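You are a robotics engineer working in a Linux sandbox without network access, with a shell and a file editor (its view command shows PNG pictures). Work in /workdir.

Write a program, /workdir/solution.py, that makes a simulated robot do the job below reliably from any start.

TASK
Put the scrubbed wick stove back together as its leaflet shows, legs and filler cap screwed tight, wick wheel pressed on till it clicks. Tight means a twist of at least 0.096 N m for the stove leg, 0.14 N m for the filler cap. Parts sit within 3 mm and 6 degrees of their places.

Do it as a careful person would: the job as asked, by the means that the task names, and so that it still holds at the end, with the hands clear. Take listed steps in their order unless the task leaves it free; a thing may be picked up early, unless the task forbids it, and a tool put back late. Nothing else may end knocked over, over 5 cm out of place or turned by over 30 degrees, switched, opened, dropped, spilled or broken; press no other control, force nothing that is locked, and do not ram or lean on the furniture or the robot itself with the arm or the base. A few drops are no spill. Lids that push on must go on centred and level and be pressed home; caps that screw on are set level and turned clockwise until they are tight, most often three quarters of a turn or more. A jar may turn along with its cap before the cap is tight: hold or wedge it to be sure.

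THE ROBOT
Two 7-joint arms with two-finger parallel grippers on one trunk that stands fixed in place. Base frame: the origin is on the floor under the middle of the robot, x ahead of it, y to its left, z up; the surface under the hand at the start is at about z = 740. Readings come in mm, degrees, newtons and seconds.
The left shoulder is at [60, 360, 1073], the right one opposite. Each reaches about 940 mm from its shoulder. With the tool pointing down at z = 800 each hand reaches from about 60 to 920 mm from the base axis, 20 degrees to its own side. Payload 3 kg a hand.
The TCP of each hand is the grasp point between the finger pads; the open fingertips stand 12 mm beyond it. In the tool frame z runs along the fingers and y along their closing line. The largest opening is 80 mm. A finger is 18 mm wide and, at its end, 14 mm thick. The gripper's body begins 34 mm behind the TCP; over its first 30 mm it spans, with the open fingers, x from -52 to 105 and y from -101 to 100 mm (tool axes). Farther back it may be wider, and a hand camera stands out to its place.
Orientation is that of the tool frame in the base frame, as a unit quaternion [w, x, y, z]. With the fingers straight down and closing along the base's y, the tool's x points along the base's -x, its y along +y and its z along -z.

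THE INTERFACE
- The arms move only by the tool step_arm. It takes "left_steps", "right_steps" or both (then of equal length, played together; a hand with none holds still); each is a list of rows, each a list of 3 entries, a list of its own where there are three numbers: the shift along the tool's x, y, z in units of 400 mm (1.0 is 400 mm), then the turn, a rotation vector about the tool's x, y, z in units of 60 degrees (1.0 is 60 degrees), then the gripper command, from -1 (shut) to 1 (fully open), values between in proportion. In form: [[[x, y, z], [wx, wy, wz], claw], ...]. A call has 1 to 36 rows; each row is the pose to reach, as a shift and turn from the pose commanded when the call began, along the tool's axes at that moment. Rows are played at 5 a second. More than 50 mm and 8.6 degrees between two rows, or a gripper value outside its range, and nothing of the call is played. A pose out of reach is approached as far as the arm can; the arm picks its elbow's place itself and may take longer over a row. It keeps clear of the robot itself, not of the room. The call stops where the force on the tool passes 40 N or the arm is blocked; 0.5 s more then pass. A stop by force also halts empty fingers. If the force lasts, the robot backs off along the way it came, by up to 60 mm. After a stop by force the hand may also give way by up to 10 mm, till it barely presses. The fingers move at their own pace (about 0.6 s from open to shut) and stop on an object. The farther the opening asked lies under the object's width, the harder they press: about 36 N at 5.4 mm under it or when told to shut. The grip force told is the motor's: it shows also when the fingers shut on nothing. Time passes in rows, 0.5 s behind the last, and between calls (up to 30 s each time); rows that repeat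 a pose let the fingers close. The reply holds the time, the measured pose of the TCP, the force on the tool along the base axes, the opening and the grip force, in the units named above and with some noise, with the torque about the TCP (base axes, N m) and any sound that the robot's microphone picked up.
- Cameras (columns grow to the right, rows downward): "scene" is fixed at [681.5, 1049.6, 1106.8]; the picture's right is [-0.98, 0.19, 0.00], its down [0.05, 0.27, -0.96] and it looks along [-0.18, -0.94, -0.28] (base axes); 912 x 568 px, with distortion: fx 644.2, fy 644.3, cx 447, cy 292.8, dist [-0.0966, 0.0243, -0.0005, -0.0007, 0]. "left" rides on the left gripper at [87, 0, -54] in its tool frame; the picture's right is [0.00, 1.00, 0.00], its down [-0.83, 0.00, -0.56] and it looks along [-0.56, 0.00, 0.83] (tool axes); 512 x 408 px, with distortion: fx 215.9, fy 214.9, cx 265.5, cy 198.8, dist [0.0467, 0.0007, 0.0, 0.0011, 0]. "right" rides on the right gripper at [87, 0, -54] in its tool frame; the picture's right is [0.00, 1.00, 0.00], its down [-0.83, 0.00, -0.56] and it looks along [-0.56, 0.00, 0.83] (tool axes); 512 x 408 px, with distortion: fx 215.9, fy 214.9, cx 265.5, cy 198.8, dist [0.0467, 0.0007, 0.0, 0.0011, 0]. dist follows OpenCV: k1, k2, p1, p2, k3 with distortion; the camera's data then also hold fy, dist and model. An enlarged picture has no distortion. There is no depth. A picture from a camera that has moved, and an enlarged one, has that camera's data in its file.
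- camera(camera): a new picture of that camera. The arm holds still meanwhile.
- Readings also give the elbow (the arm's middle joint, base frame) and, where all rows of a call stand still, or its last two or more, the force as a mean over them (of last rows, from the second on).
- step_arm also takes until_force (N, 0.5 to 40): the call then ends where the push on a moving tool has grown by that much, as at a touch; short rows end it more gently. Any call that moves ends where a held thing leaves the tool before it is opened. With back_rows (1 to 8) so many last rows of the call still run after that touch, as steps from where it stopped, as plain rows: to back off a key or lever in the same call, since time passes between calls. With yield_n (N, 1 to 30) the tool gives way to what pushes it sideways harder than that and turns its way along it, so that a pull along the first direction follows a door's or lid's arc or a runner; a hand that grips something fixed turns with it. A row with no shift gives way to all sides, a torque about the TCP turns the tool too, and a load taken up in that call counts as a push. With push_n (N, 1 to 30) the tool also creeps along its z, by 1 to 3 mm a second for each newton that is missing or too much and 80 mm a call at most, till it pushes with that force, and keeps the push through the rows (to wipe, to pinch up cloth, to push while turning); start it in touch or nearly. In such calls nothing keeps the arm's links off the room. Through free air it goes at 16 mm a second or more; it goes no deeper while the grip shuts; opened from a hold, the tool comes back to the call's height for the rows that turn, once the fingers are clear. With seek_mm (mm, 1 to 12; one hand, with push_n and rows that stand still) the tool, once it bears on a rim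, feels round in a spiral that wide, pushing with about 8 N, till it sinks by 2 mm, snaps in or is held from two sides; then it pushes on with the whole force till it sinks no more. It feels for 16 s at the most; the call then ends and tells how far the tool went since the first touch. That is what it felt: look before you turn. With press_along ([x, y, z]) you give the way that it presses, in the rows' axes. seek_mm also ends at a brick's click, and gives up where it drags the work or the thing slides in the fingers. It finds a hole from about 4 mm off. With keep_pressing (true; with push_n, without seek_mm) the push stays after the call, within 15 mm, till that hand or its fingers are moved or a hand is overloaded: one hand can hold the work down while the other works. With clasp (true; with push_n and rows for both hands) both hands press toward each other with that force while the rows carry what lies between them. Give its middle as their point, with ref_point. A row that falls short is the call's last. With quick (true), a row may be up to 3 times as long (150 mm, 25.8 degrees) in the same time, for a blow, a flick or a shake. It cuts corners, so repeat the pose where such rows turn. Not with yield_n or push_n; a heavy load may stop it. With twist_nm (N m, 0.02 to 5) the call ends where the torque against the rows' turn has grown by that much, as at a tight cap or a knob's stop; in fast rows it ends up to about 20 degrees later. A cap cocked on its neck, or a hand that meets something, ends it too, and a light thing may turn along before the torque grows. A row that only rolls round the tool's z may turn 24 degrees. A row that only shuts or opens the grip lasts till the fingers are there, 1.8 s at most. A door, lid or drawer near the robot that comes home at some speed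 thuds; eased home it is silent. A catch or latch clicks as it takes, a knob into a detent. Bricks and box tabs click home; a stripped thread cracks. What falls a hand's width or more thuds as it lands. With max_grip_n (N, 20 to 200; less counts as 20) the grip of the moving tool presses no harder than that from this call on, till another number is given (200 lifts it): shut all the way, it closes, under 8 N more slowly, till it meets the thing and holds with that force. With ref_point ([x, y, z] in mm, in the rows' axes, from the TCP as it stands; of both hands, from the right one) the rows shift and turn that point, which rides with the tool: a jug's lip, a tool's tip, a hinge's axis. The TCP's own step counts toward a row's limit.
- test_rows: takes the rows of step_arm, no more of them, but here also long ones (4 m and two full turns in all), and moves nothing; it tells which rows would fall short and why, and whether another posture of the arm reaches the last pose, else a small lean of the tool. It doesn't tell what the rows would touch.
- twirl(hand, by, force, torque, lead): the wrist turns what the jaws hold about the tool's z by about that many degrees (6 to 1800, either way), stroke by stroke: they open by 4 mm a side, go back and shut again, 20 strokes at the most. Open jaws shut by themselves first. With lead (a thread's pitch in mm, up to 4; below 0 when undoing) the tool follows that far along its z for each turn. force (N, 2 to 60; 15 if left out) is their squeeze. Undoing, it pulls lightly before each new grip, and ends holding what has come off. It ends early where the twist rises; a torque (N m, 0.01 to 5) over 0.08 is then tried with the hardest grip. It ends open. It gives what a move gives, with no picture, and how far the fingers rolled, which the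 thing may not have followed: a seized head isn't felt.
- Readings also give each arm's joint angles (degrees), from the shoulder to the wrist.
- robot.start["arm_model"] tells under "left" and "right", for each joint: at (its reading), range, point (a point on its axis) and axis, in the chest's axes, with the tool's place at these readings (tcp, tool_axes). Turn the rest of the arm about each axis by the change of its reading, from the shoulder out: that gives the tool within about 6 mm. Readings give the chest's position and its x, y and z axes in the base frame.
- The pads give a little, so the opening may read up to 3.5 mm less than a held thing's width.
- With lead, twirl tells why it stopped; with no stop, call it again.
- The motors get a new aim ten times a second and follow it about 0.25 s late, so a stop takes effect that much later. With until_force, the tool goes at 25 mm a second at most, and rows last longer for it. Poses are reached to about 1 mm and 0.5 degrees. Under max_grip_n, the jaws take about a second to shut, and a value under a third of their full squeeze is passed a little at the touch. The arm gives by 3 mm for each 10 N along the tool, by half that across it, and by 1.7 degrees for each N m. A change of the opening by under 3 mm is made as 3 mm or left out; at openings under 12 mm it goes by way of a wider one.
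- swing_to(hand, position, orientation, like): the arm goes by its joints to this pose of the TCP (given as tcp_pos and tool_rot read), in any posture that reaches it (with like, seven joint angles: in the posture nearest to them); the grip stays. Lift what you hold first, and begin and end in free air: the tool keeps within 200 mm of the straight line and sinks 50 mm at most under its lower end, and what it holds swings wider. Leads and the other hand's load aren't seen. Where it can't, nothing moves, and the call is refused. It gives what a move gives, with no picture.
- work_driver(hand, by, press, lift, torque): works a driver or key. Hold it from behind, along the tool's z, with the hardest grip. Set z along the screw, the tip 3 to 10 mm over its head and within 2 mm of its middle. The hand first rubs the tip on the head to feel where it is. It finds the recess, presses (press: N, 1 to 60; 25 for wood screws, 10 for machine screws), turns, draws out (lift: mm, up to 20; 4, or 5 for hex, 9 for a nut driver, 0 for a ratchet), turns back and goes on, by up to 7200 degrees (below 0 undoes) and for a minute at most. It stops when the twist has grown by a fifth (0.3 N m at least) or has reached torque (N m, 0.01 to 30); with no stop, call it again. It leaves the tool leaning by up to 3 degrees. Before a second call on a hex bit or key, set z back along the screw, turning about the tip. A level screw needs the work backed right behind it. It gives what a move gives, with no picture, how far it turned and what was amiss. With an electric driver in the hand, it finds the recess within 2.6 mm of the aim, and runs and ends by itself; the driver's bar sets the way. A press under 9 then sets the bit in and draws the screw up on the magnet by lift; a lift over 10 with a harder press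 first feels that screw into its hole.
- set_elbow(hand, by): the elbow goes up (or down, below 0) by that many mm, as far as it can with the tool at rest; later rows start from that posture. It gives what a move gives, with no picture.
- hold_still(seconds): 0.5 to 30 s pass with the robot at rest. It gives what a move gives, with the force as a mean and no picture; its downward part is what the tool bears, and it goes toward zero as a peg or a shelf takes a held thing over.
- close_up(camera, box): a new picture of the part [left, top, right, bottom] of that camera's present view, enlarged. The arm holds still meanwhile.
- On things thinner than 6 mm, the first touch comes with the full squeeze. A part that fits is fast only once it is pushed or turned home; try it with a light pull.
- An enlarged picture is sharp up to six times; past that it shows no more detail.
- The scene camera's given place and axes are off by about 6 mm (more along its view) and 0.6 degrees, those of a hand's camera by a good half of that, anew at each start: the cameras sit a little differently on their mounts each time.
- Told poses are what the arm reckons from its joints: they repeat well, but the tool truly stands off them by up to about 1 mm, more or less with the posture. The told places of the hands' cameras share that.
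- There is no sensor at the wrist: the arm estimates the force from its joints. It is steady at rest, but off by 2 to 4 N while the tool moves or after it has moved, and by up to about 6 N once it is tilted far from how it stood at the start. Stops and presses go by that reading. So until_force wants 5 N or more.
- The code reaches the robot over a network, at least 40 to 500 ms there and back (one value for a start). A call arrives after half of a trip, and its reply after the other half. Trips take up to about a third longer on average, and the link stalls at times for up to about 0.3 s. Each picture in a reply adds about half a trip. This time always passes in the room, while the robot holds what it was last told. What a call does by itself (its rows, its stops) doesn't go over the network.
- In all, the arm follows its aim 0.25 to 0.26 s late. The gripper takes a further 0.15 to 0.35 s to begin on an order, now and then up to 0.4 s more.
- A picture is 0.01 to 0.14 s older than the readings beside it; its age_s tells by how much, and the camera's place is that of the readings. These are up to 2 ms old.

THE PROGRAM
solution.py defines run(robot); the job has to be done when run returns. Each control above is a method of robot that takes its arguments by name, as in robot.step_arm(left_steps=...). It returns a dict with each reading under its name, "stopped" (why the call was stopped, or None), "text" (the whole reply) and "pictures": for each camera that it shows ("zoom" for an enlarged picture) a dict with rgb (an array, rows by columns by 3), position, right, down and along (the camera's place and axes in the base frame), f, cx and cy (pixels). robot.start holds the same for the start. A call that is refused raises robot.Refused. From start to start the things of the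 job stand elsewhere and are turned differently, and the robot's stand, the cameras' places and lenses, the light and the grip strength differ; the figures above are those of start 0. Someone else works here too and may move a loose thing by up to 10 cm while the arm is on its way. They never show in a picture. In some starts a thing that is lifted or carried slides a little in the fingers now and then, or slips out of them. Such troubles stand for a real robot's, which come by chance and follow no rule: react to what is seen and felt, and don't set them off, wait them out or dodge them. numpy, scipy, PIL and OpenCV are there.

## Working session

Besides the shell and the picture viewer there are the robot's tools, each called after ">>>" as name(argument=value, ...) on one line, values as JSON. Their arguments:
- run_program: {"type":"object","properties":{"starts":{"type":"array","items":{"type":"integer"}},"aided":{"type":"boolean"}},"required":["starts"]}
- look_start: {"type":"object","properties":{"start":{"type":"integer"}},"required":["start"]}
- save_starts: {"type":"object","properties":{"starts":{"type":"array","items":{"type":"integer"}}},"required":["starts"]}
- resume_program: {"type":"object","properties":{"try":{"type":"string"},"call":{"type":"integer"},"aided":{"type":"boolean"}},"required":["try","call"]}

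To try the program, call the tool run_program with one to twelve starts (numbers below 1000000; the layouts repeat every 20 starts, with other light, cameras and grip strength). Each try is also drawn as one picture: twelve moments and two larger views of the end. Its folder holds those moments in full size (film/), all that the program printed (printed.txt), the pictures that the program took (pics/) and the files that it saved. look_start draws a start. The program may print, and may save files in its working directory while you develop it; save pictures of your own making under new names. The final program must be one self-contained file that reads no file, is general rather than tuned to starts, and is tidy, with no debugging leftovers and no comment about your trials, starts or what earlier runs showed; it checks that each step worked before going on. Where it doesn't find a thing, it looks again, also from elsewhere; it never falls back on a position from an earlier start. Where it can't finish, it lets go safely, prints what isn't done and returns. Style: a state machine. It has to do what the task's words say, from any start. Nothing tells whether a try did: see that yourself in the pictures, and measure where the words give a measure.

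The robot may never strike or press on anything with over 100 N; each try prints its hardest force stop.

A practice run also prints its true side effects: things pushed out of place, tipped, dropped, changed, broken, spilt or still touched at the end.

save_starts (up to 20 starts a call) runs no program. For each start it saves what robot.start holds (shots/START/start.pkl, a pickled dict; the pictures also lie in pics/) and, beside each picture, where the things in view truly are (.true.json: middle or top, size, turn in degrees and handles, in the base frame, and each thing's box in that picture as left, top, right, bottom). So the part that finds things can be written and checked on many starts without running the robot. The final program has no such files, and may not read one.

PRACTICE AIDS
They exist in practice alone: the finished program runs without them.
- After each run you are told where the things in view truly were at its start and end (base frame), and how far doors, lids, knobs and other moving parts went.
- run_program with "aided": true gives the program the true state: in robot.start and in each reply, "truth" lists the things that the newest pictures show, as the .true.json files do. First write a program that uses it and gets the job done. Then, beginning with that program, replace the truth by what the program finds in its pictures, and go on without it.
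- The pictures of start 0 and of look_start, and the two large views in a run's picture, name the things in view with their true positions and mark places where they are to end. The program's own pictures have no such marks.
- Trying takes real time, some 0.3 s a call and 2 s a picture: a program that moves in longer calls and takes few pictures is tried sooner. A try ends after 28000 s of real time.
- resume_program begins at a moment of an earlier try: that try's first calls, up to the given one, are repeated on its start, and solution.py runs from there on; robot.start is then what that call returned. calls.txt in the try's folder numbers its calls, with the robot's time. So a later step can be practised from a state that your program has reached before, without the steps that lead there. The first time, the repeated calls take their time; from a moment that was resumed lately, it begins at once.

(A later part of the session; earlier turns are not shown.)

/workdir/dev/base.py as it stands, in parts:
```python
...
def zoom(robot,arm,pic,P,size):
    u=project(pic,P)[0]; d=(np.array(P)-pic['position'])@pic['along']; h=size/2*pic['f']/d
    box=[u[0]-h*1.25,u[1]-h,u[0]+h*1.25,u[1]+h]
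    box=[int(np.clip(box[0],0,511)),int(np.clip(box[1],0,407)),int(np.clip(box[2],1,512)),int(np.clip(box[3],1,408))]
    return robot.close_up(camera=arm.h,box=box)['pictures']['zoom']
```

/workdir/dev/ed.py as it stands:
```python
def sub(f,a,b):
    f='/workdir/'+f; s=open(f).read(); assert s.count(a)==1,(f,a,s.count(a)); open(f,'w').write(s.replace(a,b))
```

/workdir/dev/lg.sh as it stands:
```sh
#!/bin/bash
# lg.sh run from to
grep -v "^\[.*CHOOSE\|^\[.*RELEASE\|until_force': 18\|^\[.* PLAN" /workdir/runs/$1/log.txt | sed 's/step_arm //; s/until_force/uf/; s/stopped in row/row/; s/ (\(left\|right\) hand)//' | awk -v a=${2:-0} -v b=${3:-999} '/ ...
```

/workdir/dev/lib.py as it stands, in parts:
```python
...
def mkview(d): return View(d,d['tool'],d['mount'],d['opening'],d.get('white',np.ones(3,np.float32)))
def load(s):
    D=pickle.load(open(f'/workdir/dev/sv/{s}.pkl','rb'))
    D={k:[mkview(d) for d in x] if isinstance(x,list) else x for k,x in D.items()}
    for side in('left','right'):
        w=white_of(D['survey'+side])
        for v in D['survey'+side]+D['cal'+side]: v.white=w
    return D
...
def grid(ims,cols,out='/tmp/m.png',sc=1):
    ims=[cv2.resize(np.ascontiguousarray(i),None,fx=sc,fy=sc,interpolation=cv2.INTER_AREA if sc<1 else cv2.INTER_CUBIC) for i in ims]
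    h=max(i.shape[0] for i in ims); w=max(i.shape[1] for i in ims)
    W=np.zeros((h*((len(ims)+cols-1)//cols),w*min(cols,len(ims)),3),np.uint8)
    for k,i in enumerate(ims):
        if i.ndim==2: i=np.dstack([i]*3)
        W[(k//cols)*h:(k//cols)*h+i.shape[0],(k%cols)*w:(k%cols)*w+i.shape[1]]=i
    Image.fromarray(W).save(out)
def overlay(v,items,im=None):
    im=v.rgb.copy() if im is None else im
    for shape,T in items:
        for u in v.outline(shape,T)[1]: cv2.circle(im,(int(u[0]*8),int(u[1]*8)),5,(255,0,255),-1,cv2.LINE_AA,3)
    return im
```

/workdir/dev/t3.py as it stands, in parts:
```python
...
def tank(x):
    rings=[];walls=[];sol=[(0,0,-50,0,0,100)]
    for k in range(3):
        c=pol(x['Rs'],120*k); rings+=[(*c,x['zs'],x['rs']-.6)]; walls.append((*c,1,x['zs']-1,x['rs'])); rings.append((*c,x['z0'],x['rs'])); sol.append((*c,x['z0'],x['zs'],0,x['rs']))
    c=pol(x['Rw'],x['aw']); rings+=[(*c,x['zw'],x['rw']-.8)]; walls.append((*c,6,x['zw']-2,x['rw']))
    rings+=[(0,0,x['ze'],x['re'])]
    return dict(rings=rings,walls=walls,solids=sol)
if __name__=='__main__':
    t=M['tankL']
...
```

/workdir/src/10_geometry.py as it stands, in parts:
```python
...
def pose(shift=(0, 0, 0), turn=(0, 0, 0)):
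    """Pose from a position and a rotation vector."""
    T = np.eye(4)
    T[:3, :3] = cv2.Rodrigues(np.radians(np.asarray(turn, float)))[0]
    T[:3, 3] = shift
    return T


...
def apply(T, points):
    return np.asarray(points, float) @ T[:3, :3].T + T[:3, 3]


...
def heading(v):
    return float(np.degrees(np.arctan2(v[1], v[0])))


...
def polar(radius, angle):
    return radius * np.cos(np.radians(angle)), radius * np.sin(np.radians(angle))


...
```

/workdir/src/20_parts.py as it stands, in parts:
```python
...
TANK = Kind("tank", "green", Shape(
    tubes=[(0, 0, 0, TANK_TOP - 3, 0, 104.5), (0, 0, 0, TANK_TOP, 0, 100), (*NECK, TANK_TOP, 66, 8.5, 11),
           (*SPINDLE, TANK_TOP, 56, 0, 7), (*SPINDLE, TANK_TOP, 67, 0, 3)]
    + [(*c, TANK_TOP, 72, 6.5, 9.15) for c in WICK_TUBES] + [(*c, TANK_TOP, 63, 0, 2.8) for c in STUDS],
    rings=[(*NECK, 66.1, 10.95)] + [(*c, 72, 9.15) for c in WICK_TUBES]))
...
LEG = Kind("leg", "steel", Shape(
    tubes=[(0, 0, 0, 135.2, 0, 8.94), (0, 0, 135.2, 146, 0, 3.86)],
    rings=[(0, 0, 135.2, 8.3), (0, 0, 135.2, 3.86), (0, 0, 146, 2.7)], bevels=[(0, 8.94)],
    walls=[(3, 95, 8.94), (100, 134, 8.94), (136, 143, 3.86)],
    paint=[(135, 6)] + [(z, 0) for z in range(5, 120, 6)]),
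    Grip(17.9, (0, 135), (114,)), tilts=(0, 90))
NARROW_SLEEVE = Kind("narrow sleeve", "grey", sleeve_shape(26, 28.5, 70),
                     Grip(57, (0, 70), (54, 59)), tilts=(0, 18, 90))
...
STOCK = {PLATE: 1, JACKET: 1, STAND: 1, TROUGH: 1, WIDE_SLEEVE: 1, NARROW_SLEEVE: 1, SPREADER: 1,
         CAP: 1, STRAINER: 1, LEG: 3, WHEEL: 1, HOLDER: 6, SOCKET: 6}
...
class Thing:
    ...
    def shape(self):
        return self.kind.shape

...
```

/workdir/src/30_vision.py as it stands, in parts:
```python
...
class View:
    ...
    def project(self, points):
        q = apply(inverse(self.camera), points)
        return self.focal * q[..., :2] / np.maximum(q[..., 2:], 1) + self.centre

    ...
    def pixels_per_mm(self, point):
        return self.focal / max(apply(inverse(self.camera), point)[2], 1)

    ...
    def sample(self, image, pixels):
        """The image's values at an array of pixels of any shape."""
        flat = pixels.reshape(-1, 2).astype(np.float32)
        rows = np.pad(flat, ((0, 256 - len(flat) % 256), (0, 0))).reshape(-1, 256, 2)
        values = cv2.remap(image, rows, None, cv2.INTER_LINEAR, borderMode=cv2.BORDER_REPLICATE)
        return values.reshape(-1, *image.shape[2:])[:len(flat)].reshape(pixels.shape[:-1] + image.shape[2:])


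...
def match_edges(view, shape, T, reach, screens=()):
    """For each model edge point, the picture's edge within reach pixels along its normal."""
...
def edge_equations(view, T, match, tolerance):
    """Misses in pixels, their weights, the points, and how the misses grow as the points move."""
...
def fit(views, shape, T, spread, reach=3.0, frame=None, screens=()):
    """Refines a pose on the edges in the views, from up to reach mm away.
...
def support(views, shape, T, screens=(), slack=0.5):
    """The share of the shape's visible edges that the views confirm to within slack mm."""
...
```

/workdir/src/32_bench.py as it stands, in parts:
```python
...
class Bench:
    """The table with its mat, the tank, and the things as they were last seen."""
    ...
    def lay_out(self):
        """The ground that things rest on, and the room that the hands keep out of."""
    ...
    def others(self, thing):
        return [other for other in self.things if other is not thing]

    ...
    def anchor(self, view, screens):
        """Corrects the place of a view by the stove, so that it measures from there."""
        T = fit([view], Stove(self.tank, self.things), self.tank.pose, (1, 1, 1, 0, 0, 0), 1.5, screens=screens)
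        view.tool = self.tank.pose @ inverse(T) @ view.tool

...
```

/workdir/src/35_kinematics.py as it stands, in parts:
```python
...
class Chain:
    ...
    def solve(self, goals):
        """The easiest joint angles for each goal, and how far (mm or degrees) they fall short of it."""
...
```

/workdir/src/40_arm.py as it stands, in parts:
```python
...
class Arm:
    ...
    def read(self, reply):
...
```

```bash
cd /workdir; W=190 dev/lg.sh 017_start8 11 | grep -v "LOCATE\|CARRY\|VERIFY\|SEAT"; grep -h "seek_mm\|'uf'\|until_force': 7\|twirl" runs/017_start5/log.txt | cut -c1-250; tail -30 runs/017_start5/log.txt | cut -c1-250
```

```text
    at [446.11 249.66 823.01] by [1.28 0.2  0.79] tilt 0.8 like 0.48 8s
    left cost 3.8 yaw -40>-40 lean 1>0 home True -> PICK
[13] #131 t271 r487 PICK leg
    last look [-0.75  0.29 -0.  ] width 17.7 joints [ 23.  -7.  -7. 157.  -2.  30. -23.]
    #142 in hand: shift [0.68 0.4  0.18] turn [-0.11  0.32  0.  ] support 0.67
    stove True [-1.5   0.34] yaw 0.12 support 0.90
    #145 in hand: shift [-0.37 -1.53  0.18] turn [ 0.67 -0.07 -0.  ] support 0.68
    stove True [-0.15  0.31] yaw 0.27 support 0.91
    #147 {'uf': 7} p[459.4, -133.2, 932.2] F[0.6, -0.3, -0.4] w17.7 row 6: touch
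    left -2.6 side [ 0.2 -0.2] F [ 0.6 -0.3 -0.4]
[16] #147 t304 r532 FASTEN leg
    #148 twirl {'hand': 'left', 'by': 1440, 'force': 15, 'torque': 0.14, 'lead': 1} p[458.8, -133.5, 926.8] F[1.1, -0.1, -0.9] w28.3 fingers rolled: 1130.0 | strokes: 7
    #149 twirl {'hand': 'left', 'by': 1440, 'force': 15, 'torque': 0.14, 'lead': 1} p[458.9, -133.1, 926.1] F[0.0, -1.1, -0.3] w28.3 fingers rolled: 287.0 | strokes: 4 | stopped: the twist a
    left -8.7 side [1.27 0.72] F [ 0.  -1.1 -0.3]
    stove True [-0.06 -0.79] yaw 0.17 support 0.99
    sits [-42.19 -78.37  52.46] tilt 1.1 support 0.83
    at [445.84 300.13 822.97] by [0.51 0.74 0.52] tilt 0.5 like 0.66 9s
    left cost 4.0 yaw -42>-40 lean 1>0 home True -> PICK
[22] #159 t419 r775 PICK leg
    last look [-0.67  0.39 -0.  ] width 17.7 joints [  9.  -8.  -1. 158.  -0.  30. -32.]
    #170 in hand: shift [-0.49  0.5   0.18] turn [-0.1  -0.23 -0.  ] support 0.63
    stove True [ 0.44 -1.2 ] yaw 0.11 support 0.91
    #173 in hand: shift [-0.6  -0.72  0.16] turn [ 0.36 -0.13  0.  ] support 0.62
    stove True [-0.05  0.26] yaw 0.05 support 0.93
    #175 {'uf': 7} p[594.1, -55.9, 931.7] F[2.5, 0.2, -0.6] w17.5 row 6: touch
    left -2.2 side [0.83 0.17] F [ 2.5  0.2 -0.6]
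[25] #175 t452 r828 FASTEN leg
    #176 twirl {'hand': 'left', 'by': 1440, 'force': 15, 'torque': 0.14, 'lead': 1} p[594.5, -56.1, 926.6] F[0.1, -0.7, -1.2] w28.3 fingers rolled: 1110.0 | strokes: 7
    #177 twirl {'hand': 'left', 'by': 1440, 'force': 15, 'torque': 0.14, 'lead': 1} p[594.3, -56.4, 924.3] F[-0.4, -0.3, -0.1] w28.3 fingers rolled: 312.0 | strokes: 4 | stopped: the twist a
    left -9.6 side [0.04 1.04] F [-0.4 -0.3 -0.1]
    stove True [ 0.68 -0.36] yaw -0.10 support 0.95
    sits [92.31  0.18 52.  ] tilt 0.8 support 0.81
    at [445.52 349.48 823.  ] by [0.75 0.31 0.51] tilt 0.7 like 0.65 8s
    left cost 4.2 yaw -65>-60 lean 1>0 home True -> PICK
[31] #187 t568 r1144 PICK leg
    last look [-0.61  0.32 -0.  ] width 17.9 joints [ 10.  -9.  -9. 159.  -2.  30. -62.]
    #198 in hand: shift [0.48 0.54 0.06] turn [-0.29  0.16 -0.  ] support 0.60
    stove True [0.42 1.01] yaw -0.12 support 0.83
    #201 in hand: shift [0.61 0.27 0.16] turn [-0.11  0.29  0.  ] support 0.65
    stove True [0.19 0.32] yaw -0.24 support 0.86
    #203 {'uf': 7} p[460.4, 22.7, 932.2] F[-1.0, 2.4, -0.8] w17.9 row 6: touch
    left -2.3 side [0.4  0.59] F [-1.   2.4 -0.8]
[34] #203 t599 r1178 FASTEN leg
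    #204 twirl {'hand': 'left', 'by': 1440, 'force': 15, 'torque': 0.14, 'lead': 1} p[460.3, 22.6, 928.7] F[-0.1, -0.2, 0.5] w28.9 fingers rolled: 1070.0 | strokes: 7
    #205 twirl {'hand': 'left', 'by': 1440, 'force': 15, 'torque': 0.14, 'lead': 1} p[459.8, 22.9, 926.9] F[0.4, -2.1, -0.9] w28.3 fingers rolled: 342.0 | strokes: 4 | stopped: the twist at 
    left -7.6 side [-2.84  0.49] F [ 0.4 -2.1 -0.9]
    stove True [-0.04  0.14] yaw -0.04 support 0.94
    sits [-44.69  76.7   52.25] tilt 0.5 support 0.84
    at [763.53 -64.22 782.63] by [-0.73  0.95  1.43] tilt 20.6 like 0.49 10s
    #217 test_rows right hand would fall short: row 14, 15, 16, 17, 18, 19 (row 14: joint 7 at its end (1 is at the shoulder); short by 8.0 mm and 55.0 degrees; another 
    #218 test_rows right hand would fall short: row 14, 15, 16, 17, 18, 19 (row 14: joint 7 at its end (1 is at the shoulder); short by 9.0 mm and 54.0 degrees; another 
    #219 test_rows right hand would fall short: row 27, 28, 29, 30 (row 27: joint 2, 7 at its end (1 is at the shoulder); short by 2.0 mm and 37.0 degrees; another postu
    right cost 10.9 yaw 0>80 lean 9>30 home True -> PICK
[40] #220 t720 r1393 PICK narrow sleeve
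    last look [ 0.01 -0.45 -0.  ] width 55.5 joints [  7.  55.  22.  73. -28.  48.  37.]
    #231 in hand: shift [-0.26 -0.28 -0.19] turn [ 0.28  0.07 -0.  ] support 0.95
    stove True [-0.54 -0.67] yaw -0.27 support 0.88
    #234 in hand: shift [-0.1  -0.06  0.07] turn [-0.01 -0.01  0.  ] support 0.94
    stove True [0.06 0.08] yaw -0.33 support 0.90
    #236 {'uf': 7} p[504.7, -55.8, 899.8] F[-0.4, 0.5, 1.3] w55.5 
    left -0.1 side [-0.43  0.29] F [-0.4  0.5  1.3]
    stove True [ 0.   -0.32] yaw -0.39 support 0.90
    sits [-0.84 -0.2  75.56] tilt 0.6 support 0.83
    at [678.9   72.27 785.89] by [-0.21 -0.48  0.81] tilt 0.0 like 0.46 10s
    left cost 6.0 yaw -53>-60 lean 0>0 home True -> PICK
[48] #249 t787 r1472 PICK wide sleeve
    last look [ 0.33  0.56 -0.  ] width 3.4 joints [ 12.  44.  11.  88. -10.  50. -25.]
    #260 in hand: shift [-0.64  0.6   0.62] turn [-0.13  0.13 -0.54] support 0.95
    stove True [-0.41 -0.24] yaw 0.02 support 0.83
    #263 in hand: shift [0.09 0.11 0.06] turn [-0.04  0.09 -0.03] support 0.86
    stove True [0.24 0.65] yaw -0.06 support 0.84
    #265 {'uf': 7} p[545.0, -32.1, 900.3] F[1.2, -1.8, -0.1] w3.4 
    left -0.8 side [0.2  0.17] F [ 1.2 -1.8 -0.1]
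    stove True [-0.62  0.63] yaw 0.21 support 0.72
    sits [-0.73  0.45 74.68] tilt 1.3 support 0.81
    at [ 675.16 -200.6   798.04] by [-0.28  0.29  0.16] tilt 0.0 like 0.84 9s
    right cost 2.4 yaw -8>-10 lean 0>0 home True -> PICK
[56] #277 t855 r1549 PICK jacket
    last look [-0.02  0.59 -0.  ] width 2.7 joints [-117.  -48.  128.   99.   45.   56.    1.]
    #286 {} p[683.2, -142.3, 986.5] F[0.8, 1.3, 0.9] w0.0 row 5: the held thing left the tool
  !!!! row 5: the held thing left the tool; the commanded pose is now the measured one
[58] #286 t878 r1572 RECOVER jacket
    #289 in hand: shift [33.36  0.54 -0.22] turn [-0.29 20.26  0.11] support 0.37
    #292 in hand: shift [19.68  0.5   2.08] turn [-0.24  9.87  0.2 ] support 0.52
    #294 {'uf': 7} p[637.2, -190.0, 860.8] F[-0.8, 1.1, -1.6] w0.0 the right wrist leant on something, up to 11 N
    left 0.2 side [ 0.55 -0.68] F [-0.8  1.1 -1.6]
    #295 {} p[637.4, -190.1, 861.0] F[-1.0, 1.1, -1.3] w15.0 the right wrist leant on something, up to 16 N
    #296 {'uf': 12} p[637.2, -189.3, 890.0] F[0.2, 1.1, -1.7] w15.0 the right wrist leant on something, up to 16 N
  !!!! the jacket is not where it was
[63] #300 t907 r1615 RECOVER jacket
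    #302 {'uf': 25} p[627.7, -255.5, 999.1] F[-1.3, 1.9, -0.3] w79.8 
[64] #302 t913 r1620 SURVEY 
    stove True [ 0.14 -1.08] yaw -0.34 support 0.71
    stove True [-0.02  0.12] yaw -0.49 support 0.69
    p plate [633, 266, 756] 0 l0.66; jacket [678, -117, 797] 0 l0.65; t stand [701, -437, 764] 0 l0.90; preader [375, -495, 759] 18 l0.87; ler cap [475, -378, 761] 0 l0.92; trainer [512, -50
    at [ 677.5  -116.69  798.04] by [-0.    0.47  1.02] tilt 0.0 like 0.82 31s
    right cost 2.4 yaw 38>40 lean 0>0 home True -> PICK
[68] #367 t1071 r1875 PICK jacket
    last look [ 0.01  0.09 -0.  ] width 3.6 joints [-30.  60.  62.  92. -58.  65.   8.]
    #378 in hand: shift [ 1.16 -0.84  0.04] turn [ 0.52  0.03 -0.67] support 0.88
    stove True [0.15 0.33] yaw -0.60 support 0.74
    #381 in hand: shift [-0.07 -0.1   0.74] turn [0.21 0.14 0.19] support 0.97
    stove True [-0.36  0.23] yaw -0.43 support 0.73
    #383 {'uf': 7} p[541.2, -100.1, 922.8] F[-2.3, -0.3, -2.0] w3.6 
    left -0.4 side [0.77 0.24] F [-2.3 -0.3 -2. ]
    stove True [0.4  0.15] yaw -0.78 support 0.67
    sits [ 0.31 -0.42 75.91] tilt 0.2 support 0.93
    at [ 374.82 -493.96  758.92] by [-0.3   0.57  0.1 ] tilt 17.4 like 0.82 10s
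    right cost 7.0 yaw 0>9 lean 2>15 home True -> PICK
[76] #395 t1131 r1945 PICK flame spreader
    #399 {'uf': 12} p[370.7, -494.2, 794.5] F[-0.8, 0.5, 0.8] w24.1 the right forearm leant on something, up to 46 N | hardest press of base, trunk or arm so far: 46 N | stops so far: 1 | ro
  !!!! row 3: the arm was blocked (forearm on something outside); the commanded pose is now the measured one
[77] #399 t1145 r1955 RECOVER flame spreader
    #400 {} p[370.4, -494.5, 793.7] F[-0.8, 0.8, 1.2] w30.2 the right forearm leant on something, up to 12 N | hardest press of base, trunk or arm so far: 46 N | stops so far: 1
    #401 {'uf': 25} p[369.9, -494.1, 854.2] F[-0.5, 1.1, 0.9] w30.2 the right forearm leant on something, up to 11 N | hardest press of base, trunk or arm so far: 46 N | stops so far: 1
[78] #401 t1150 r1959 SURVEY 
    #402 {} p[369.8, -495.2, 854.5] F[-1.2, 0.9, 0.2] w70.1 the right forearm leant on something, up to 30 N | hardest press of base, trunk or arm so far: 46 N | stops so far: 2 | row 1: the
  !!!! row 1: the arm was blocked (forearm on something outside); the commanded pose is now the measured one
[79] #402 t1152 r1960 RECOVER flame spreader
    #403 {} p[369.6, -495.2, 853.3] F[-0.9, 0.9, 0.4] w76.0 the right forearm leant on something, up to 5 N | hardest press of base, trunk or arm so far: 46 N | stops so far: 2
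    #404 {'uf': 25} p[369.6, -495.3, 855.0] F[-1.2, 0.7, 0.5] w76.0 hardest press of base, trunk or arm so far: 46 N | stops so far: 2
[80] #404 t1154 r1962 SURVEY 
    #405 {} p[369.6, -495.3, 855.0] F[-1.1, 0.6, 0.5] w80.0 hardest press of base, trunk or arm so far: 46 N | stops so far: 2
  !!!! the right arm fell short
[81] #405 t1156 r1963 RECOVER flame spreader
[82] #405 t1156 r1963 FINISH flame spreader
    #406 {} p[369.6, -495.3, 855.0] F[-1.1, 0.7, 0.5] w80.0 hardest press of base, trunk or arm so far: 46 N | stops so far: 2
  !!!! the right arm fell short
END 1156.7 1964
    #91 step_arm {'until_force': 7} p[605.4, 44.4, 839.9] F[-1.0, -1.0, 0.2] w48.6 
    #119 step_arm {'until_force': 7} p[560.7, -34.9, 937.3] F[0.9, -1.0, 1.9] w17.5 stopped in row 4 (left hand): touch
    #120 step_arm {'push_n': 8, 'seek_mm': 4, 'press_along': [0.06, 0.01, 1.0]} p[561.8, -33.4, 929.9] F[-0.8, 0.3, 0.4] w17.3 the left tool went since the first touch: [1.7, 1.4, -7.5] | stopped in row 3 (left hand): it sank and bears again, or is h
    #121 twirl {'hand': 'left', 'by': 1440, 'force': 15, 'torque': 0.14, 'lead': 1} p[560.7, -32.0, 925.6] F[0.5, 0.0, -1.7] w28.4 fingers rolled: 1110.0 | strokes: 7
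    #122 twirl {'hand': 'left', 'by': 1440, 'force': 15, 'torque': 0.14, 'lead': 1} p[560.2, -32.0, 925.0] F[0.1, 0.5, -0.1] w28.6 fingers rolled: 312.0 | strokes: 4 | stopped: the twist at the wrist rose to the torque asked for
    #148 step_arm {'until_force': 7} p[560.9, 123.5, 929.9] F[0.8, 0.7, 0.6] w17.9 stopped in row 7 (left hand): touch
    #149 twirl {'hand': 'left', 'by': 1440, 'force': 15, 'torque': 0.14, 'lead': 1} p[559.6, 124.9, 926.7] F[0.9, 0.7, -0.5] w28.7 fingers rolled: 1100.0 | strokes: 7
    #150 twirl {'hand': 'left', 'by': 1440, 'force': 15, 'torque': 0.14, 'lead': 1} p[559.9, 124.5, 925.8] F[-0.4, 1.5, 0.4] w28.7 fingers rolled: 312.0 | strokes: 4 | stopped: the twist at the wrist rose to the torque asked for
    #176 step_arm {'until_force': 7} p[695.9, 45.8, 930.4] F[-1.0, 1.2, 0.6] w18.0 stopped in row 7 (left hand): touch
    #177 twirl {'hand': 'left', 'by': 1440, 'force': 15, 'torque': 0.14, 'lead': 1} p[695.0, 46.7, 926.3] F[-0.2, -0.5, 1.5] w29.1 fingers rolled: 1110.0 | strokes: 7
    #178 twirl {'hand': 'left', 'by': 1440, 'force': 15, 'torque': 0.14, 'lead': 1} p[694.4, 46.6, 924.8] F[0.3, -0.7, 0.4] w29.1 fingers rolled: 312.0 | strokes: 4 | stopped: the twist at the wrist rose to the torque asked for
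    stove True [-0.14 -0.2 ] yaw 0.42 support 0.90
    sits [89.76 -0.84 52.43] tilt 0.5 support 0.85
[37] #183 t606 r1274 CHOOSE 
[38] #183 t606 r1274 LOCATE narrow sleeve
    at [870.1   19.97 779.58] by [0.11 1.17 1.26] tilt 15.7 like 0.43 8s
[39] #188 t612 r1282 PLAN narrow sleeve
  !!!! no way to take the narrow sleeve
[40] #188 t612 r1282 RECOVER narrow sleeve
    #190 step_arm {'until_force': 25} p[767.4, 26.4, 1026.5] F[0.9, -0.5, -0.4] w79.7 
[41] #190 t619 r1287 SURVEY 
    stove True [0.2  0.18] yaw 0.24 support 0.76
    p plate [790, 437, 756] 0 l0.83; jacket [795, -101, 797] 0 l0.76; t stand [760, -289, 763] 0 l0.84;  sleeve [776, 246, 789] 0 l0.62;  sleeve [868, 18, 779] 17 l0.62; preader [588, -287, 760] 0 l0.99; ler cap [551, -380, 760] 0 l0.94; trainer [632
[42] #219 t654 r1385 CHOOSE 
[43] #220 t688 r1403 LOCATE narrow sleeve
    at [868.66  19.59 780.09] by [0.49 1.23 0.74] tilt 17.4 like 0.41 7s
[44] #225 t696 r1409 PLAN narrow sleeve
  !!!! no way to take the narrow sleeve
[45] #225 t696 r1410 RECOVER narrow sleeve
    #227 step_arm {'until_force': 25} p[764.9, 25.2, 1026.6] F[0.2, -0.9, -2.3] w79.7 
[46] #227 t703 r1415 SURVEY 
    stove True [-0.26 -0.11] yaw 0.39 support 0.77
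    p plate [790, 437, 756] 0 l0.92; jacket [795, -101, 796] 0 l0.76; t stand [760, -289, 763] 0 l0.89;  sleeve [778, 245, 783] 0 l0.68;  sleeve [871, 19, 775] 89 l0.62; preader [588, -287, 760] 0 l0.98; ler cap [551, -380, 760] 0 l0.95; trainer [632
[47] #256 t737 r1516 CHOOSE 
[48] #257 t771 r1537 LOCATE narrow sleeve
    at [870.04  19.71 779.5 ] by [-0.55  1.01  4.72] tilt 15.6 like 0.42 8s
[49] #262 t778 r1544 PLAN narrow sleeve
  !!!! no way to take the narrow sleeve
[50] #262 t778 r1545 RECOVER narrow sleeve
[51] #262 t778 r1545 FINISH narrow sleeve
END 785.0 1549
```

```bash
cd /workdir; cat >> dev/lib.py <<'E'
import os
class Run:
    def __init__(s,name):
        s.meta,s.snaps=pickle.load(open(f'/workdir/runs/{name}/meta.pkl','rb'))
        s.files=sorted(glob.glob(f'/workdir/runs/{name}/pics/*zoom.png'),key=lambda f:int(os.path.basename(f).split('_')[0]))
        s.files=s.files[-len(s.meta):] if len(s.files)>=len(s.meta) else s.files
    def views(s,state):
        return [mkview(dict(m,rgb=np.array(Image.open(f).convert('RGB')))) for m,f in zip(s.meta,s.files) if m['state']==state]
    def snap(s,i):
        d=pickle.loads(s.snaps[i][2]); K={k.name:k for k in [TANK,*STOCK]}
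        if 'things' in d:
            b=Bench.__new__(Bench); b.things=[Thing(K[n],*r) for n,*r in d['things']]; b.tank=b.things[0]; b.level,b.mat=d['bench']; b.lay_out()
            d['b']=b; d['th']=b.things[d['thing']] if d['thing'] is not None else None
        return d
E
cat > /tmp/a.py <<'E'
exec(open('/workdir/dev/lib.py').read())
R=Run('017_start3'); ims=[]
for st in (23,24):
    v=R.views(st)[0]; d=R.snap(st+1); ims+=[v.rgb,overlay(v,[(LEG.shape,v.tool@d['move']['held'])])]; print(v.rgb.shape,v.focal)
grid(ims,2,sc=1.3)
E
python /tmp/a.py
```

```text
(410, 512, 3) 341.4
(410, 512, 3) 353.4
```

View /tmp/m.png

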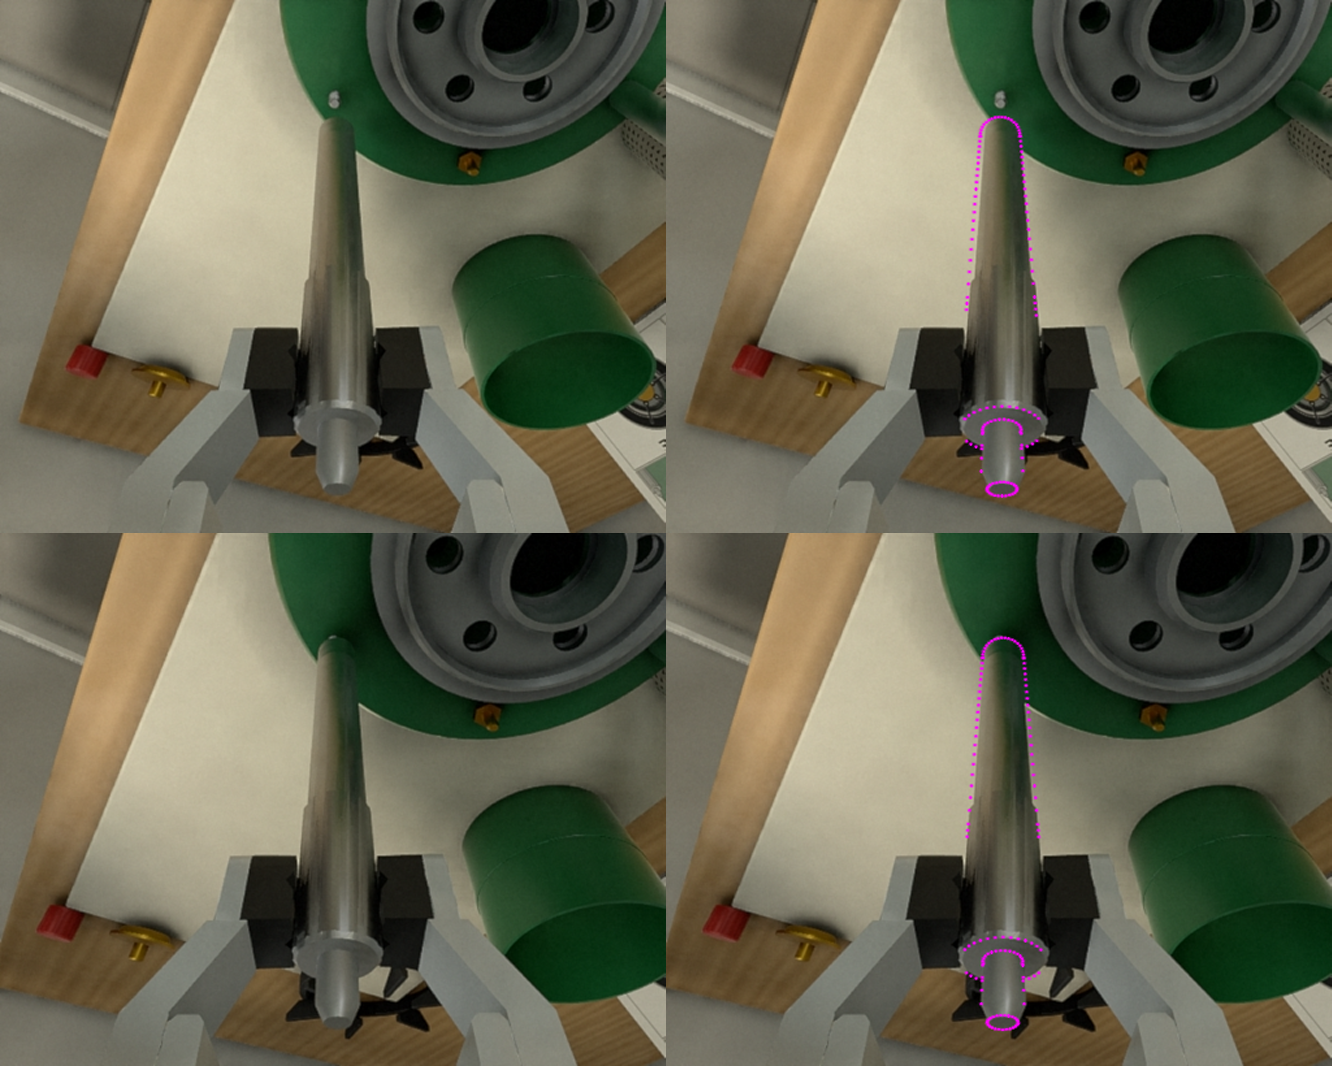

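```bash
cd /workdir; cat > dev/prof.py <<'E'
exec(open('/workdir/dev/lib.py').read())
def profile(v,T,zs,rs):
    """unwarped picture of the silhouette plane: rows z, columns signed r"""
    eye=apply(inverse(T),v.eye); reach=np.hypot(*eye[:2]); h=heading(eye)
    P=np.array([[(*polar(abs(r),h+np.sign(r)*np.degrees(np.arccos(min(abs(r)/reach,1)))),z) for r in rs] for z in zs])
    return v.sample(v.rgb.astype(np.float32),v.project(apply(T,P)))
E
cat > /tmp/a.py <<'E'
exec(open('/workdir/dev/prof.py').read())
ims=[]; zs=np.arange(150,-6,-0.15); rs=np.arange(-13,13.01,0.15)
for run,sts in (('017_start3',(11,20)),('017_start0',(11,))):
  R=Run(run)
  for st in sts:
    d=R.snap(st+1)
    for v in R.views(st): ims.append(profile(v,d['th'].pose,zs,rs).astype(np.uint8))
R=Run('017_start3')
for st in (14,23):
    v=R.views(st)[0]; d=R.snap(st+1); ims.append(profile(v,v.tool@d['move']['held'],zs,rs).astype(np.uint8))
for im in ims:
    for z in range(0,150,10): cv2.line(im,(0,int((150-z)/.15)),(12,int((150-z)/.15)),(255,0,0))
    for r in (-9,-8,8,9): im[::12,int(round((r+13)/.15))]=(255,0,255)
grid(ims,8)
E
python /tmp/a.py
```

```text
(no output)
```

View /tmp/m.png

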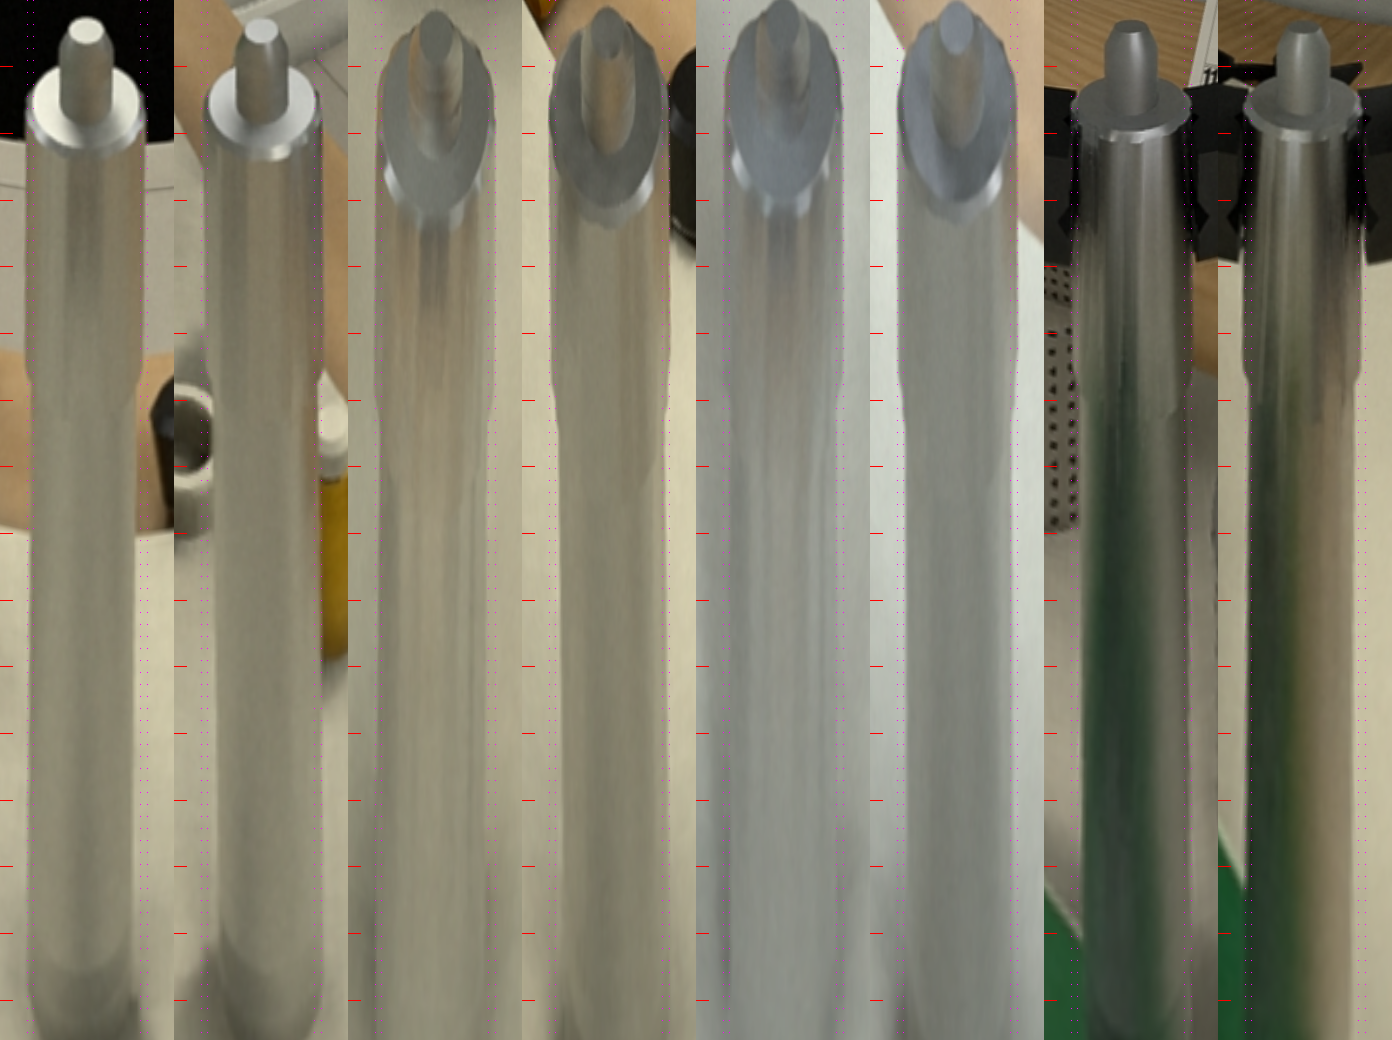

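```bash
cd /workdir; python - <<'E'
exec(open('/workdir/dev/ed.py').read())
sub('src/20_parts.py','''    tubes=[(0, 0, 0, 135.2, 0, 8.94), (0, 0, 135.2, 146, 0, 3.86)],
    rings=[(0, 0, 135.2, 8.3), (0, 0, 135.2, 3.86), (0, 0, 146, 2.7)], bevels=[(0, 8.94)],
    walls=[(3, 95, 8.94), (100, 134, 8.94), (136, 143, 3.86)],''','''    tubes=[(0, 0, 0, 94, 0, 8), (0, 0, 94, 135, 0, 8.9), (0, 0, 135, 142, 0, 3.95), (0, 0, 142, 146, 0, 2.6)],
    rings=[(0, 0, 135, 8.2), (0, 0, 135, 3.95), (0, 0, 146, 2.5)], bevels=[(0, 8)],
    walls=[(3, 45, 8), (48, 88, 8), (97, 133, 8.9), (136, 141, 3.95)],''')
E
cat > dev/tune.py <<'E'
exec(open('/workdir/dev/prof.py').read())
def cases(runs,name,states=('LOCATE','CARRY','SEAT','VERIFY')):
    out=[]
    for run in runs:
        R=Run(run)
        for i,(n,st,blob) in enumerate(R.snaps[:-1]):
            if st not in states or R.snaps[i+1][1]=='RECOVER': continue
            vs=R.views(i)
            if not vs: continue
            d=R.snap(i+1); th=d['th']
            if th is None or th.kind.name!=name: continue
            R0=d['b'].tank.pose[:3,:3]
            if abs(R0@R0.T-np.eye(3)).max()>1e-4: continue
            if st in('CARRY','SEAT'): out.append((run,i,st,vs[:1],vs[0].tool@d['move']['held'],[],d))
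            else:
                if st=='VERIFY':
                    for v in vs: d['b'].anchor(v,[th])
                out.append((run,i,st,vs,th.pose,d['b'].others(th),d))
    return out
def residuals(kind,cs):
    acc={}
    for run,i,st,vs,T,scr,d in cs:
        yaw=1 if kind.period else 0
        if len(vs)==1: T=fit(vs,kind.shape,T,(1.2,.5,.6,1.5,2.5,yaw),1.5,vs[0].tool)
        else: T=fit(vs,kind.shape,T,(2,2,1.5,2,2,yaw),1.5,screens=scr)
        for v in vs:
            s=v.pixels_per_mm(apply(T,kind.shape.middle)); m=match_edges(v,kind.shape,T,max(3,1.3*s),scr)
            if not len(m[0]): continue
            miss,w,pts,slope=edge_equations(v,T,m,max(1,.4*s)); own=m[0]; sl=slope@T[:3,:3]
            r=np.hypot(own[:,0],own[:,1]); jr=(sl[:,:2]*own[:,:2]).sum(1)/r
            for k in range(len(own)):
                key=next((('ring',z,rr) for x,y,z,rr in kind.shape.rings+[(0,0,*b) for b in kind.shape.bevels] if x==0==y and abs(z-own[k,2])+abs(rr-r[k])<1e-4),None) or next((('wall',z0,rr) for z0,z1,rr in kind.shape.walls if z0-.01<=own[k,2]<=z1+.01 and abs(rr-r[k])<1e-4),('other',0,0))
                acc.setdefault(key,[]).append((jr[k]/s,sl[k,2]/s,miss[k]/s,w[k],abs(miss[k])<max(1.3,.5*s) and m[4][k]>4))
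    for key,a in sorted(acc.items()):
        a=np.array(a); J=a[:,:2]; H=(J.T*a[:,3])@J+np.eye(2)*.5; x=-np.linalg.solve(H,(J.T*a[:,3])@a[:,2])
        print(key,'n',len(a),'dr %.2f dz %.2f'%tuple(x),'good %.2f'%a[:,4].mean())
RUNS=sorted(os.path.basename(p) for p in glob.glob('/workdir/runs/01[67]*'))
if __name__=='__main__' and len(sys.argv)>1:
    for name in sys.argv[1:]:
        kind=[k for k in STOCK if k.name==name][0]; cs=cases(RUNS,name); print('==',name,len(cs)); residuals(kind,cs)
E
python dev/tune.py leg "wick holder" "narrow sleeve" "wide sleeve" jacket "pot stand" "top plate" "wick wheel" "filler cap" "fuel strainer"
```

```text
== leg 44
('ring', 0, 8) n 1236 dr 0.01 dz -0.01 good 0.80
('ring', 135, 3.95) n 1085 dr 0.04 dz -0.02 good 0.75
('ring', 135, 8.2) n 1858 dr -0.05 dz 0.01 good 0.86
('ring', 146, 2.5) n 1650 dr -0.01 dz 0.01 good 0.89
('wall', 3, 8) n 2640 dr -0.02 dz 0.00 good 0.93
('wall', 48, 8) n 2580 dr -0.01 dz -0.00 good 0.95
('wall', 97, 8.9) n 1759 dr 0.06 dz 0.00 good 0.97
('wall', 136, 3.95) n 528 dr 0.05 dz 0.00 good 0.89
== wick holder 19
('ring', 0, 4.6) n 141 dr 0.32 dz 0.44 good 0.97
('ring', 2.5, 6) n 315 dr -0.08 dz -0.22 good 0.89
('ring', 33.4, 6) n 242 dr -0.04 dz -0.28 good 0.70
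('ring', 34, 4.5) n 427 dr -0.12 dz -0.00 good 0.67
('ring', 39, 4.5) n 721 dr -0.05 dz -0.04 good 0.70
('wall', 3, 6) n 535 dr -0.05 dz 0.00 good 0.85
('wall', 35, 4.5) n 156 dr -0.09 dz -0.00 good 0.78
== narrow sleeve 14
('ring', 0, 26) n 103 dr 0.10 dz -0.47 good 0.80
('ring', 0, 28.5) n 665 dr -0.13 dz -0.17 good 0.63
('ring', 70, 26) n 1522 dr -0.13 dz 0.02 good 0.74
('ring', 70, 28.5) n 1563 dr 0.00 dz -0.02 good 0.82
('wall', 2, 28.5) n 844 dr -0.10 dz -0.00 good 0.68
== wide sleeve 8
('ring', 0, 46.5) n 400 dr 0.07 dz -0.17 good 0.61
('ring', 0, 49) n 370 dr -0.06 dz -0.21 good 0.58
('ring', 72, 46.5) n 1151 dr -0.07 dz -0.01 good 0.74
('ring', 72, 49) n 1197 dr -0.03 dz 0.02 good 0.64
('wall', 2, 49) n 458 dr -0.09 dz 0.00 good 0.67
== jacket 11
('ring', 0, 56.4) n 635 dr 0.07 dz 0.17 good 0.74
('ring', 0, 58.9) n 547 dr 0.07 dz 0.17 good 0.83
('ring', 96.3, 56.4) n 1456 dr -0.00 dz -0.00 good 0.93
('ring', 96.3, 58.9) n 1455 dr 0.04 dz -0.02 good 0.91
('wall', 2, 58.9) n 585 dr -0.00 dz 0.00 good 0.83
== pot stand 4
('other', 0, 0) n 574 dr -1.91 dz 0.08 good 0.89
('ring', 0, 68) n 349 dr -0.25 dz 0.29 good 0.61
('ring', 0, 74.5) n 159 dr 0.05 dz -0.08 good 0.68
('ring', 14.6, 68) n 469 dr 0.01 dz -0.12 good 0.76
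('ring', 14.6, 74.5) n 480 dr -0.05 dz 0.04 good 0.87
== top plate 4
('other', 0, 0) n 371 dr -0.11 dz -0.01 good 0.83
('ring', 0, 61.25) n 389 dr 0.05 dz 0.09 good 0.93
('ring', 0, 106.8) n 80 dr 0.19 dz -0.33 good 0.81
('ring', 7, 61.25) n 560 dr -0.15 dz -0.07 good 0.68
('ring', 14.6, 106.8) n 582 dr -0.03 dz -0.03 good 0.91
== wick wheel 8
('ring', 0, 6.9) n 77 dr -0.00 dz 0.08 good 0.92
('ring', 4.2, 12) n 97 dr 0.01 dz -0.06 good 0.87
('ring', 5, 12.8) n 207 dr -0.04 dz 0.04 good 0.77
('ring', 18, 12.8) n 244 dr -0.00 dz -0.17 good 0.90
('ring', 19.7, 11) n 117 dr 0.04 dz -0.06 good 0.85
('wall', 0.5, 6.9) n 24 dr -0.06 dz -0.00 good 1.00
('wall', 5.5, 12.8) n 98 dr -0.10 dz 0.00 good 0.89
== filler cap 9
('ring', 0, 15.3) n 329 dr 0.16 dz 0.18 good 0.82
('ring', 24, 14.7) n 638 dr 0.00 dz 0.04 good 0.83
('wall', 2, 15.7) n 203 dr 0.08 dz 0.00 good 0.90
== fuel strainer 8
('ring', 11.6, 10.7) n 203 dr 0.03 dz 0.03 good 0.93
('ring', 21.5, 10.7) n 380 dr 0.06 dz -0.34 good 0.83
('ring', 22.3, 6.7) n 396 dr -0.01 dz 0.08 good 0.92
('wall', 1, 7.4) n 18 dr 0.06 dz 0.00 good 0.89
('wall', 12, 10.73) n 63 dr 0.04 dz 0.00 good 0.90
```

```bash
cd /workdir; cat > /tmp/a.py <<'E'
exec(open('/workdir/dev/tune.py').read().split("if __name__")[0])
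ims=[]
for run,i,st,vs,T,scr,d in cases(['017_start3'],'narrow sleeve',('LOCATE','VERIFY'))[:2]:
    for v in vs: ims+=[v.rgb,overlay(v,[(NARROW_SLEEVE.shape,T)])]
    print(st,[support([v],NARROW_SLEEVE.shape,T,scr) for v in vs])
grid(ims,4,sc=0.9)
E
python /tmp/a.py
```

```text
LOCATE [np.float32(0.5262945), np.float32(0.5824736)]
VERIFY [np.float32(0.7526706), np.float32(0.6879709)]
```

View /tmp/m.png

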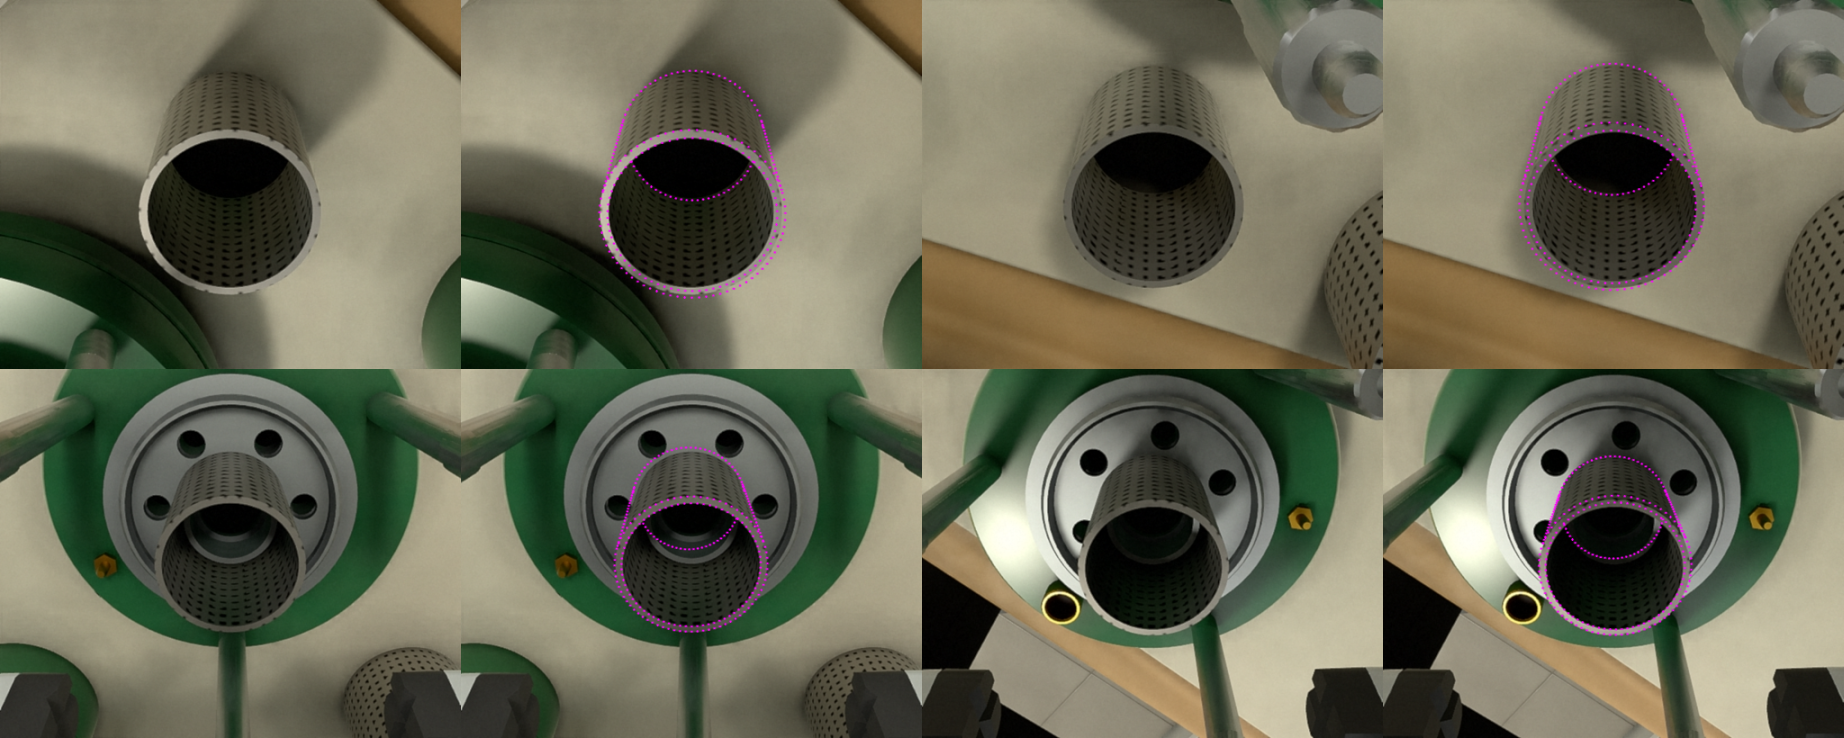

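```bash
cd /workdir; cat > /tmp/a.py <<'E'
import re,sys
rows=[]
for l in open('/workdir/runs/017_start8/all.txt'):
    w=l.split()
    v=re.findall(r'\[[-\d., ]+\]',l.split(' real ')[1])
    if w[2]=='right' and 'until' not in l: print(w[0],w[3],[round(x) for x in eval(v[0])],[round(x) for x in eval(v[-1])])
E
python /tmp/a.py | awk 'NR>8' | column -c 200 | head -60
```

```text
bash: column: command not found
```

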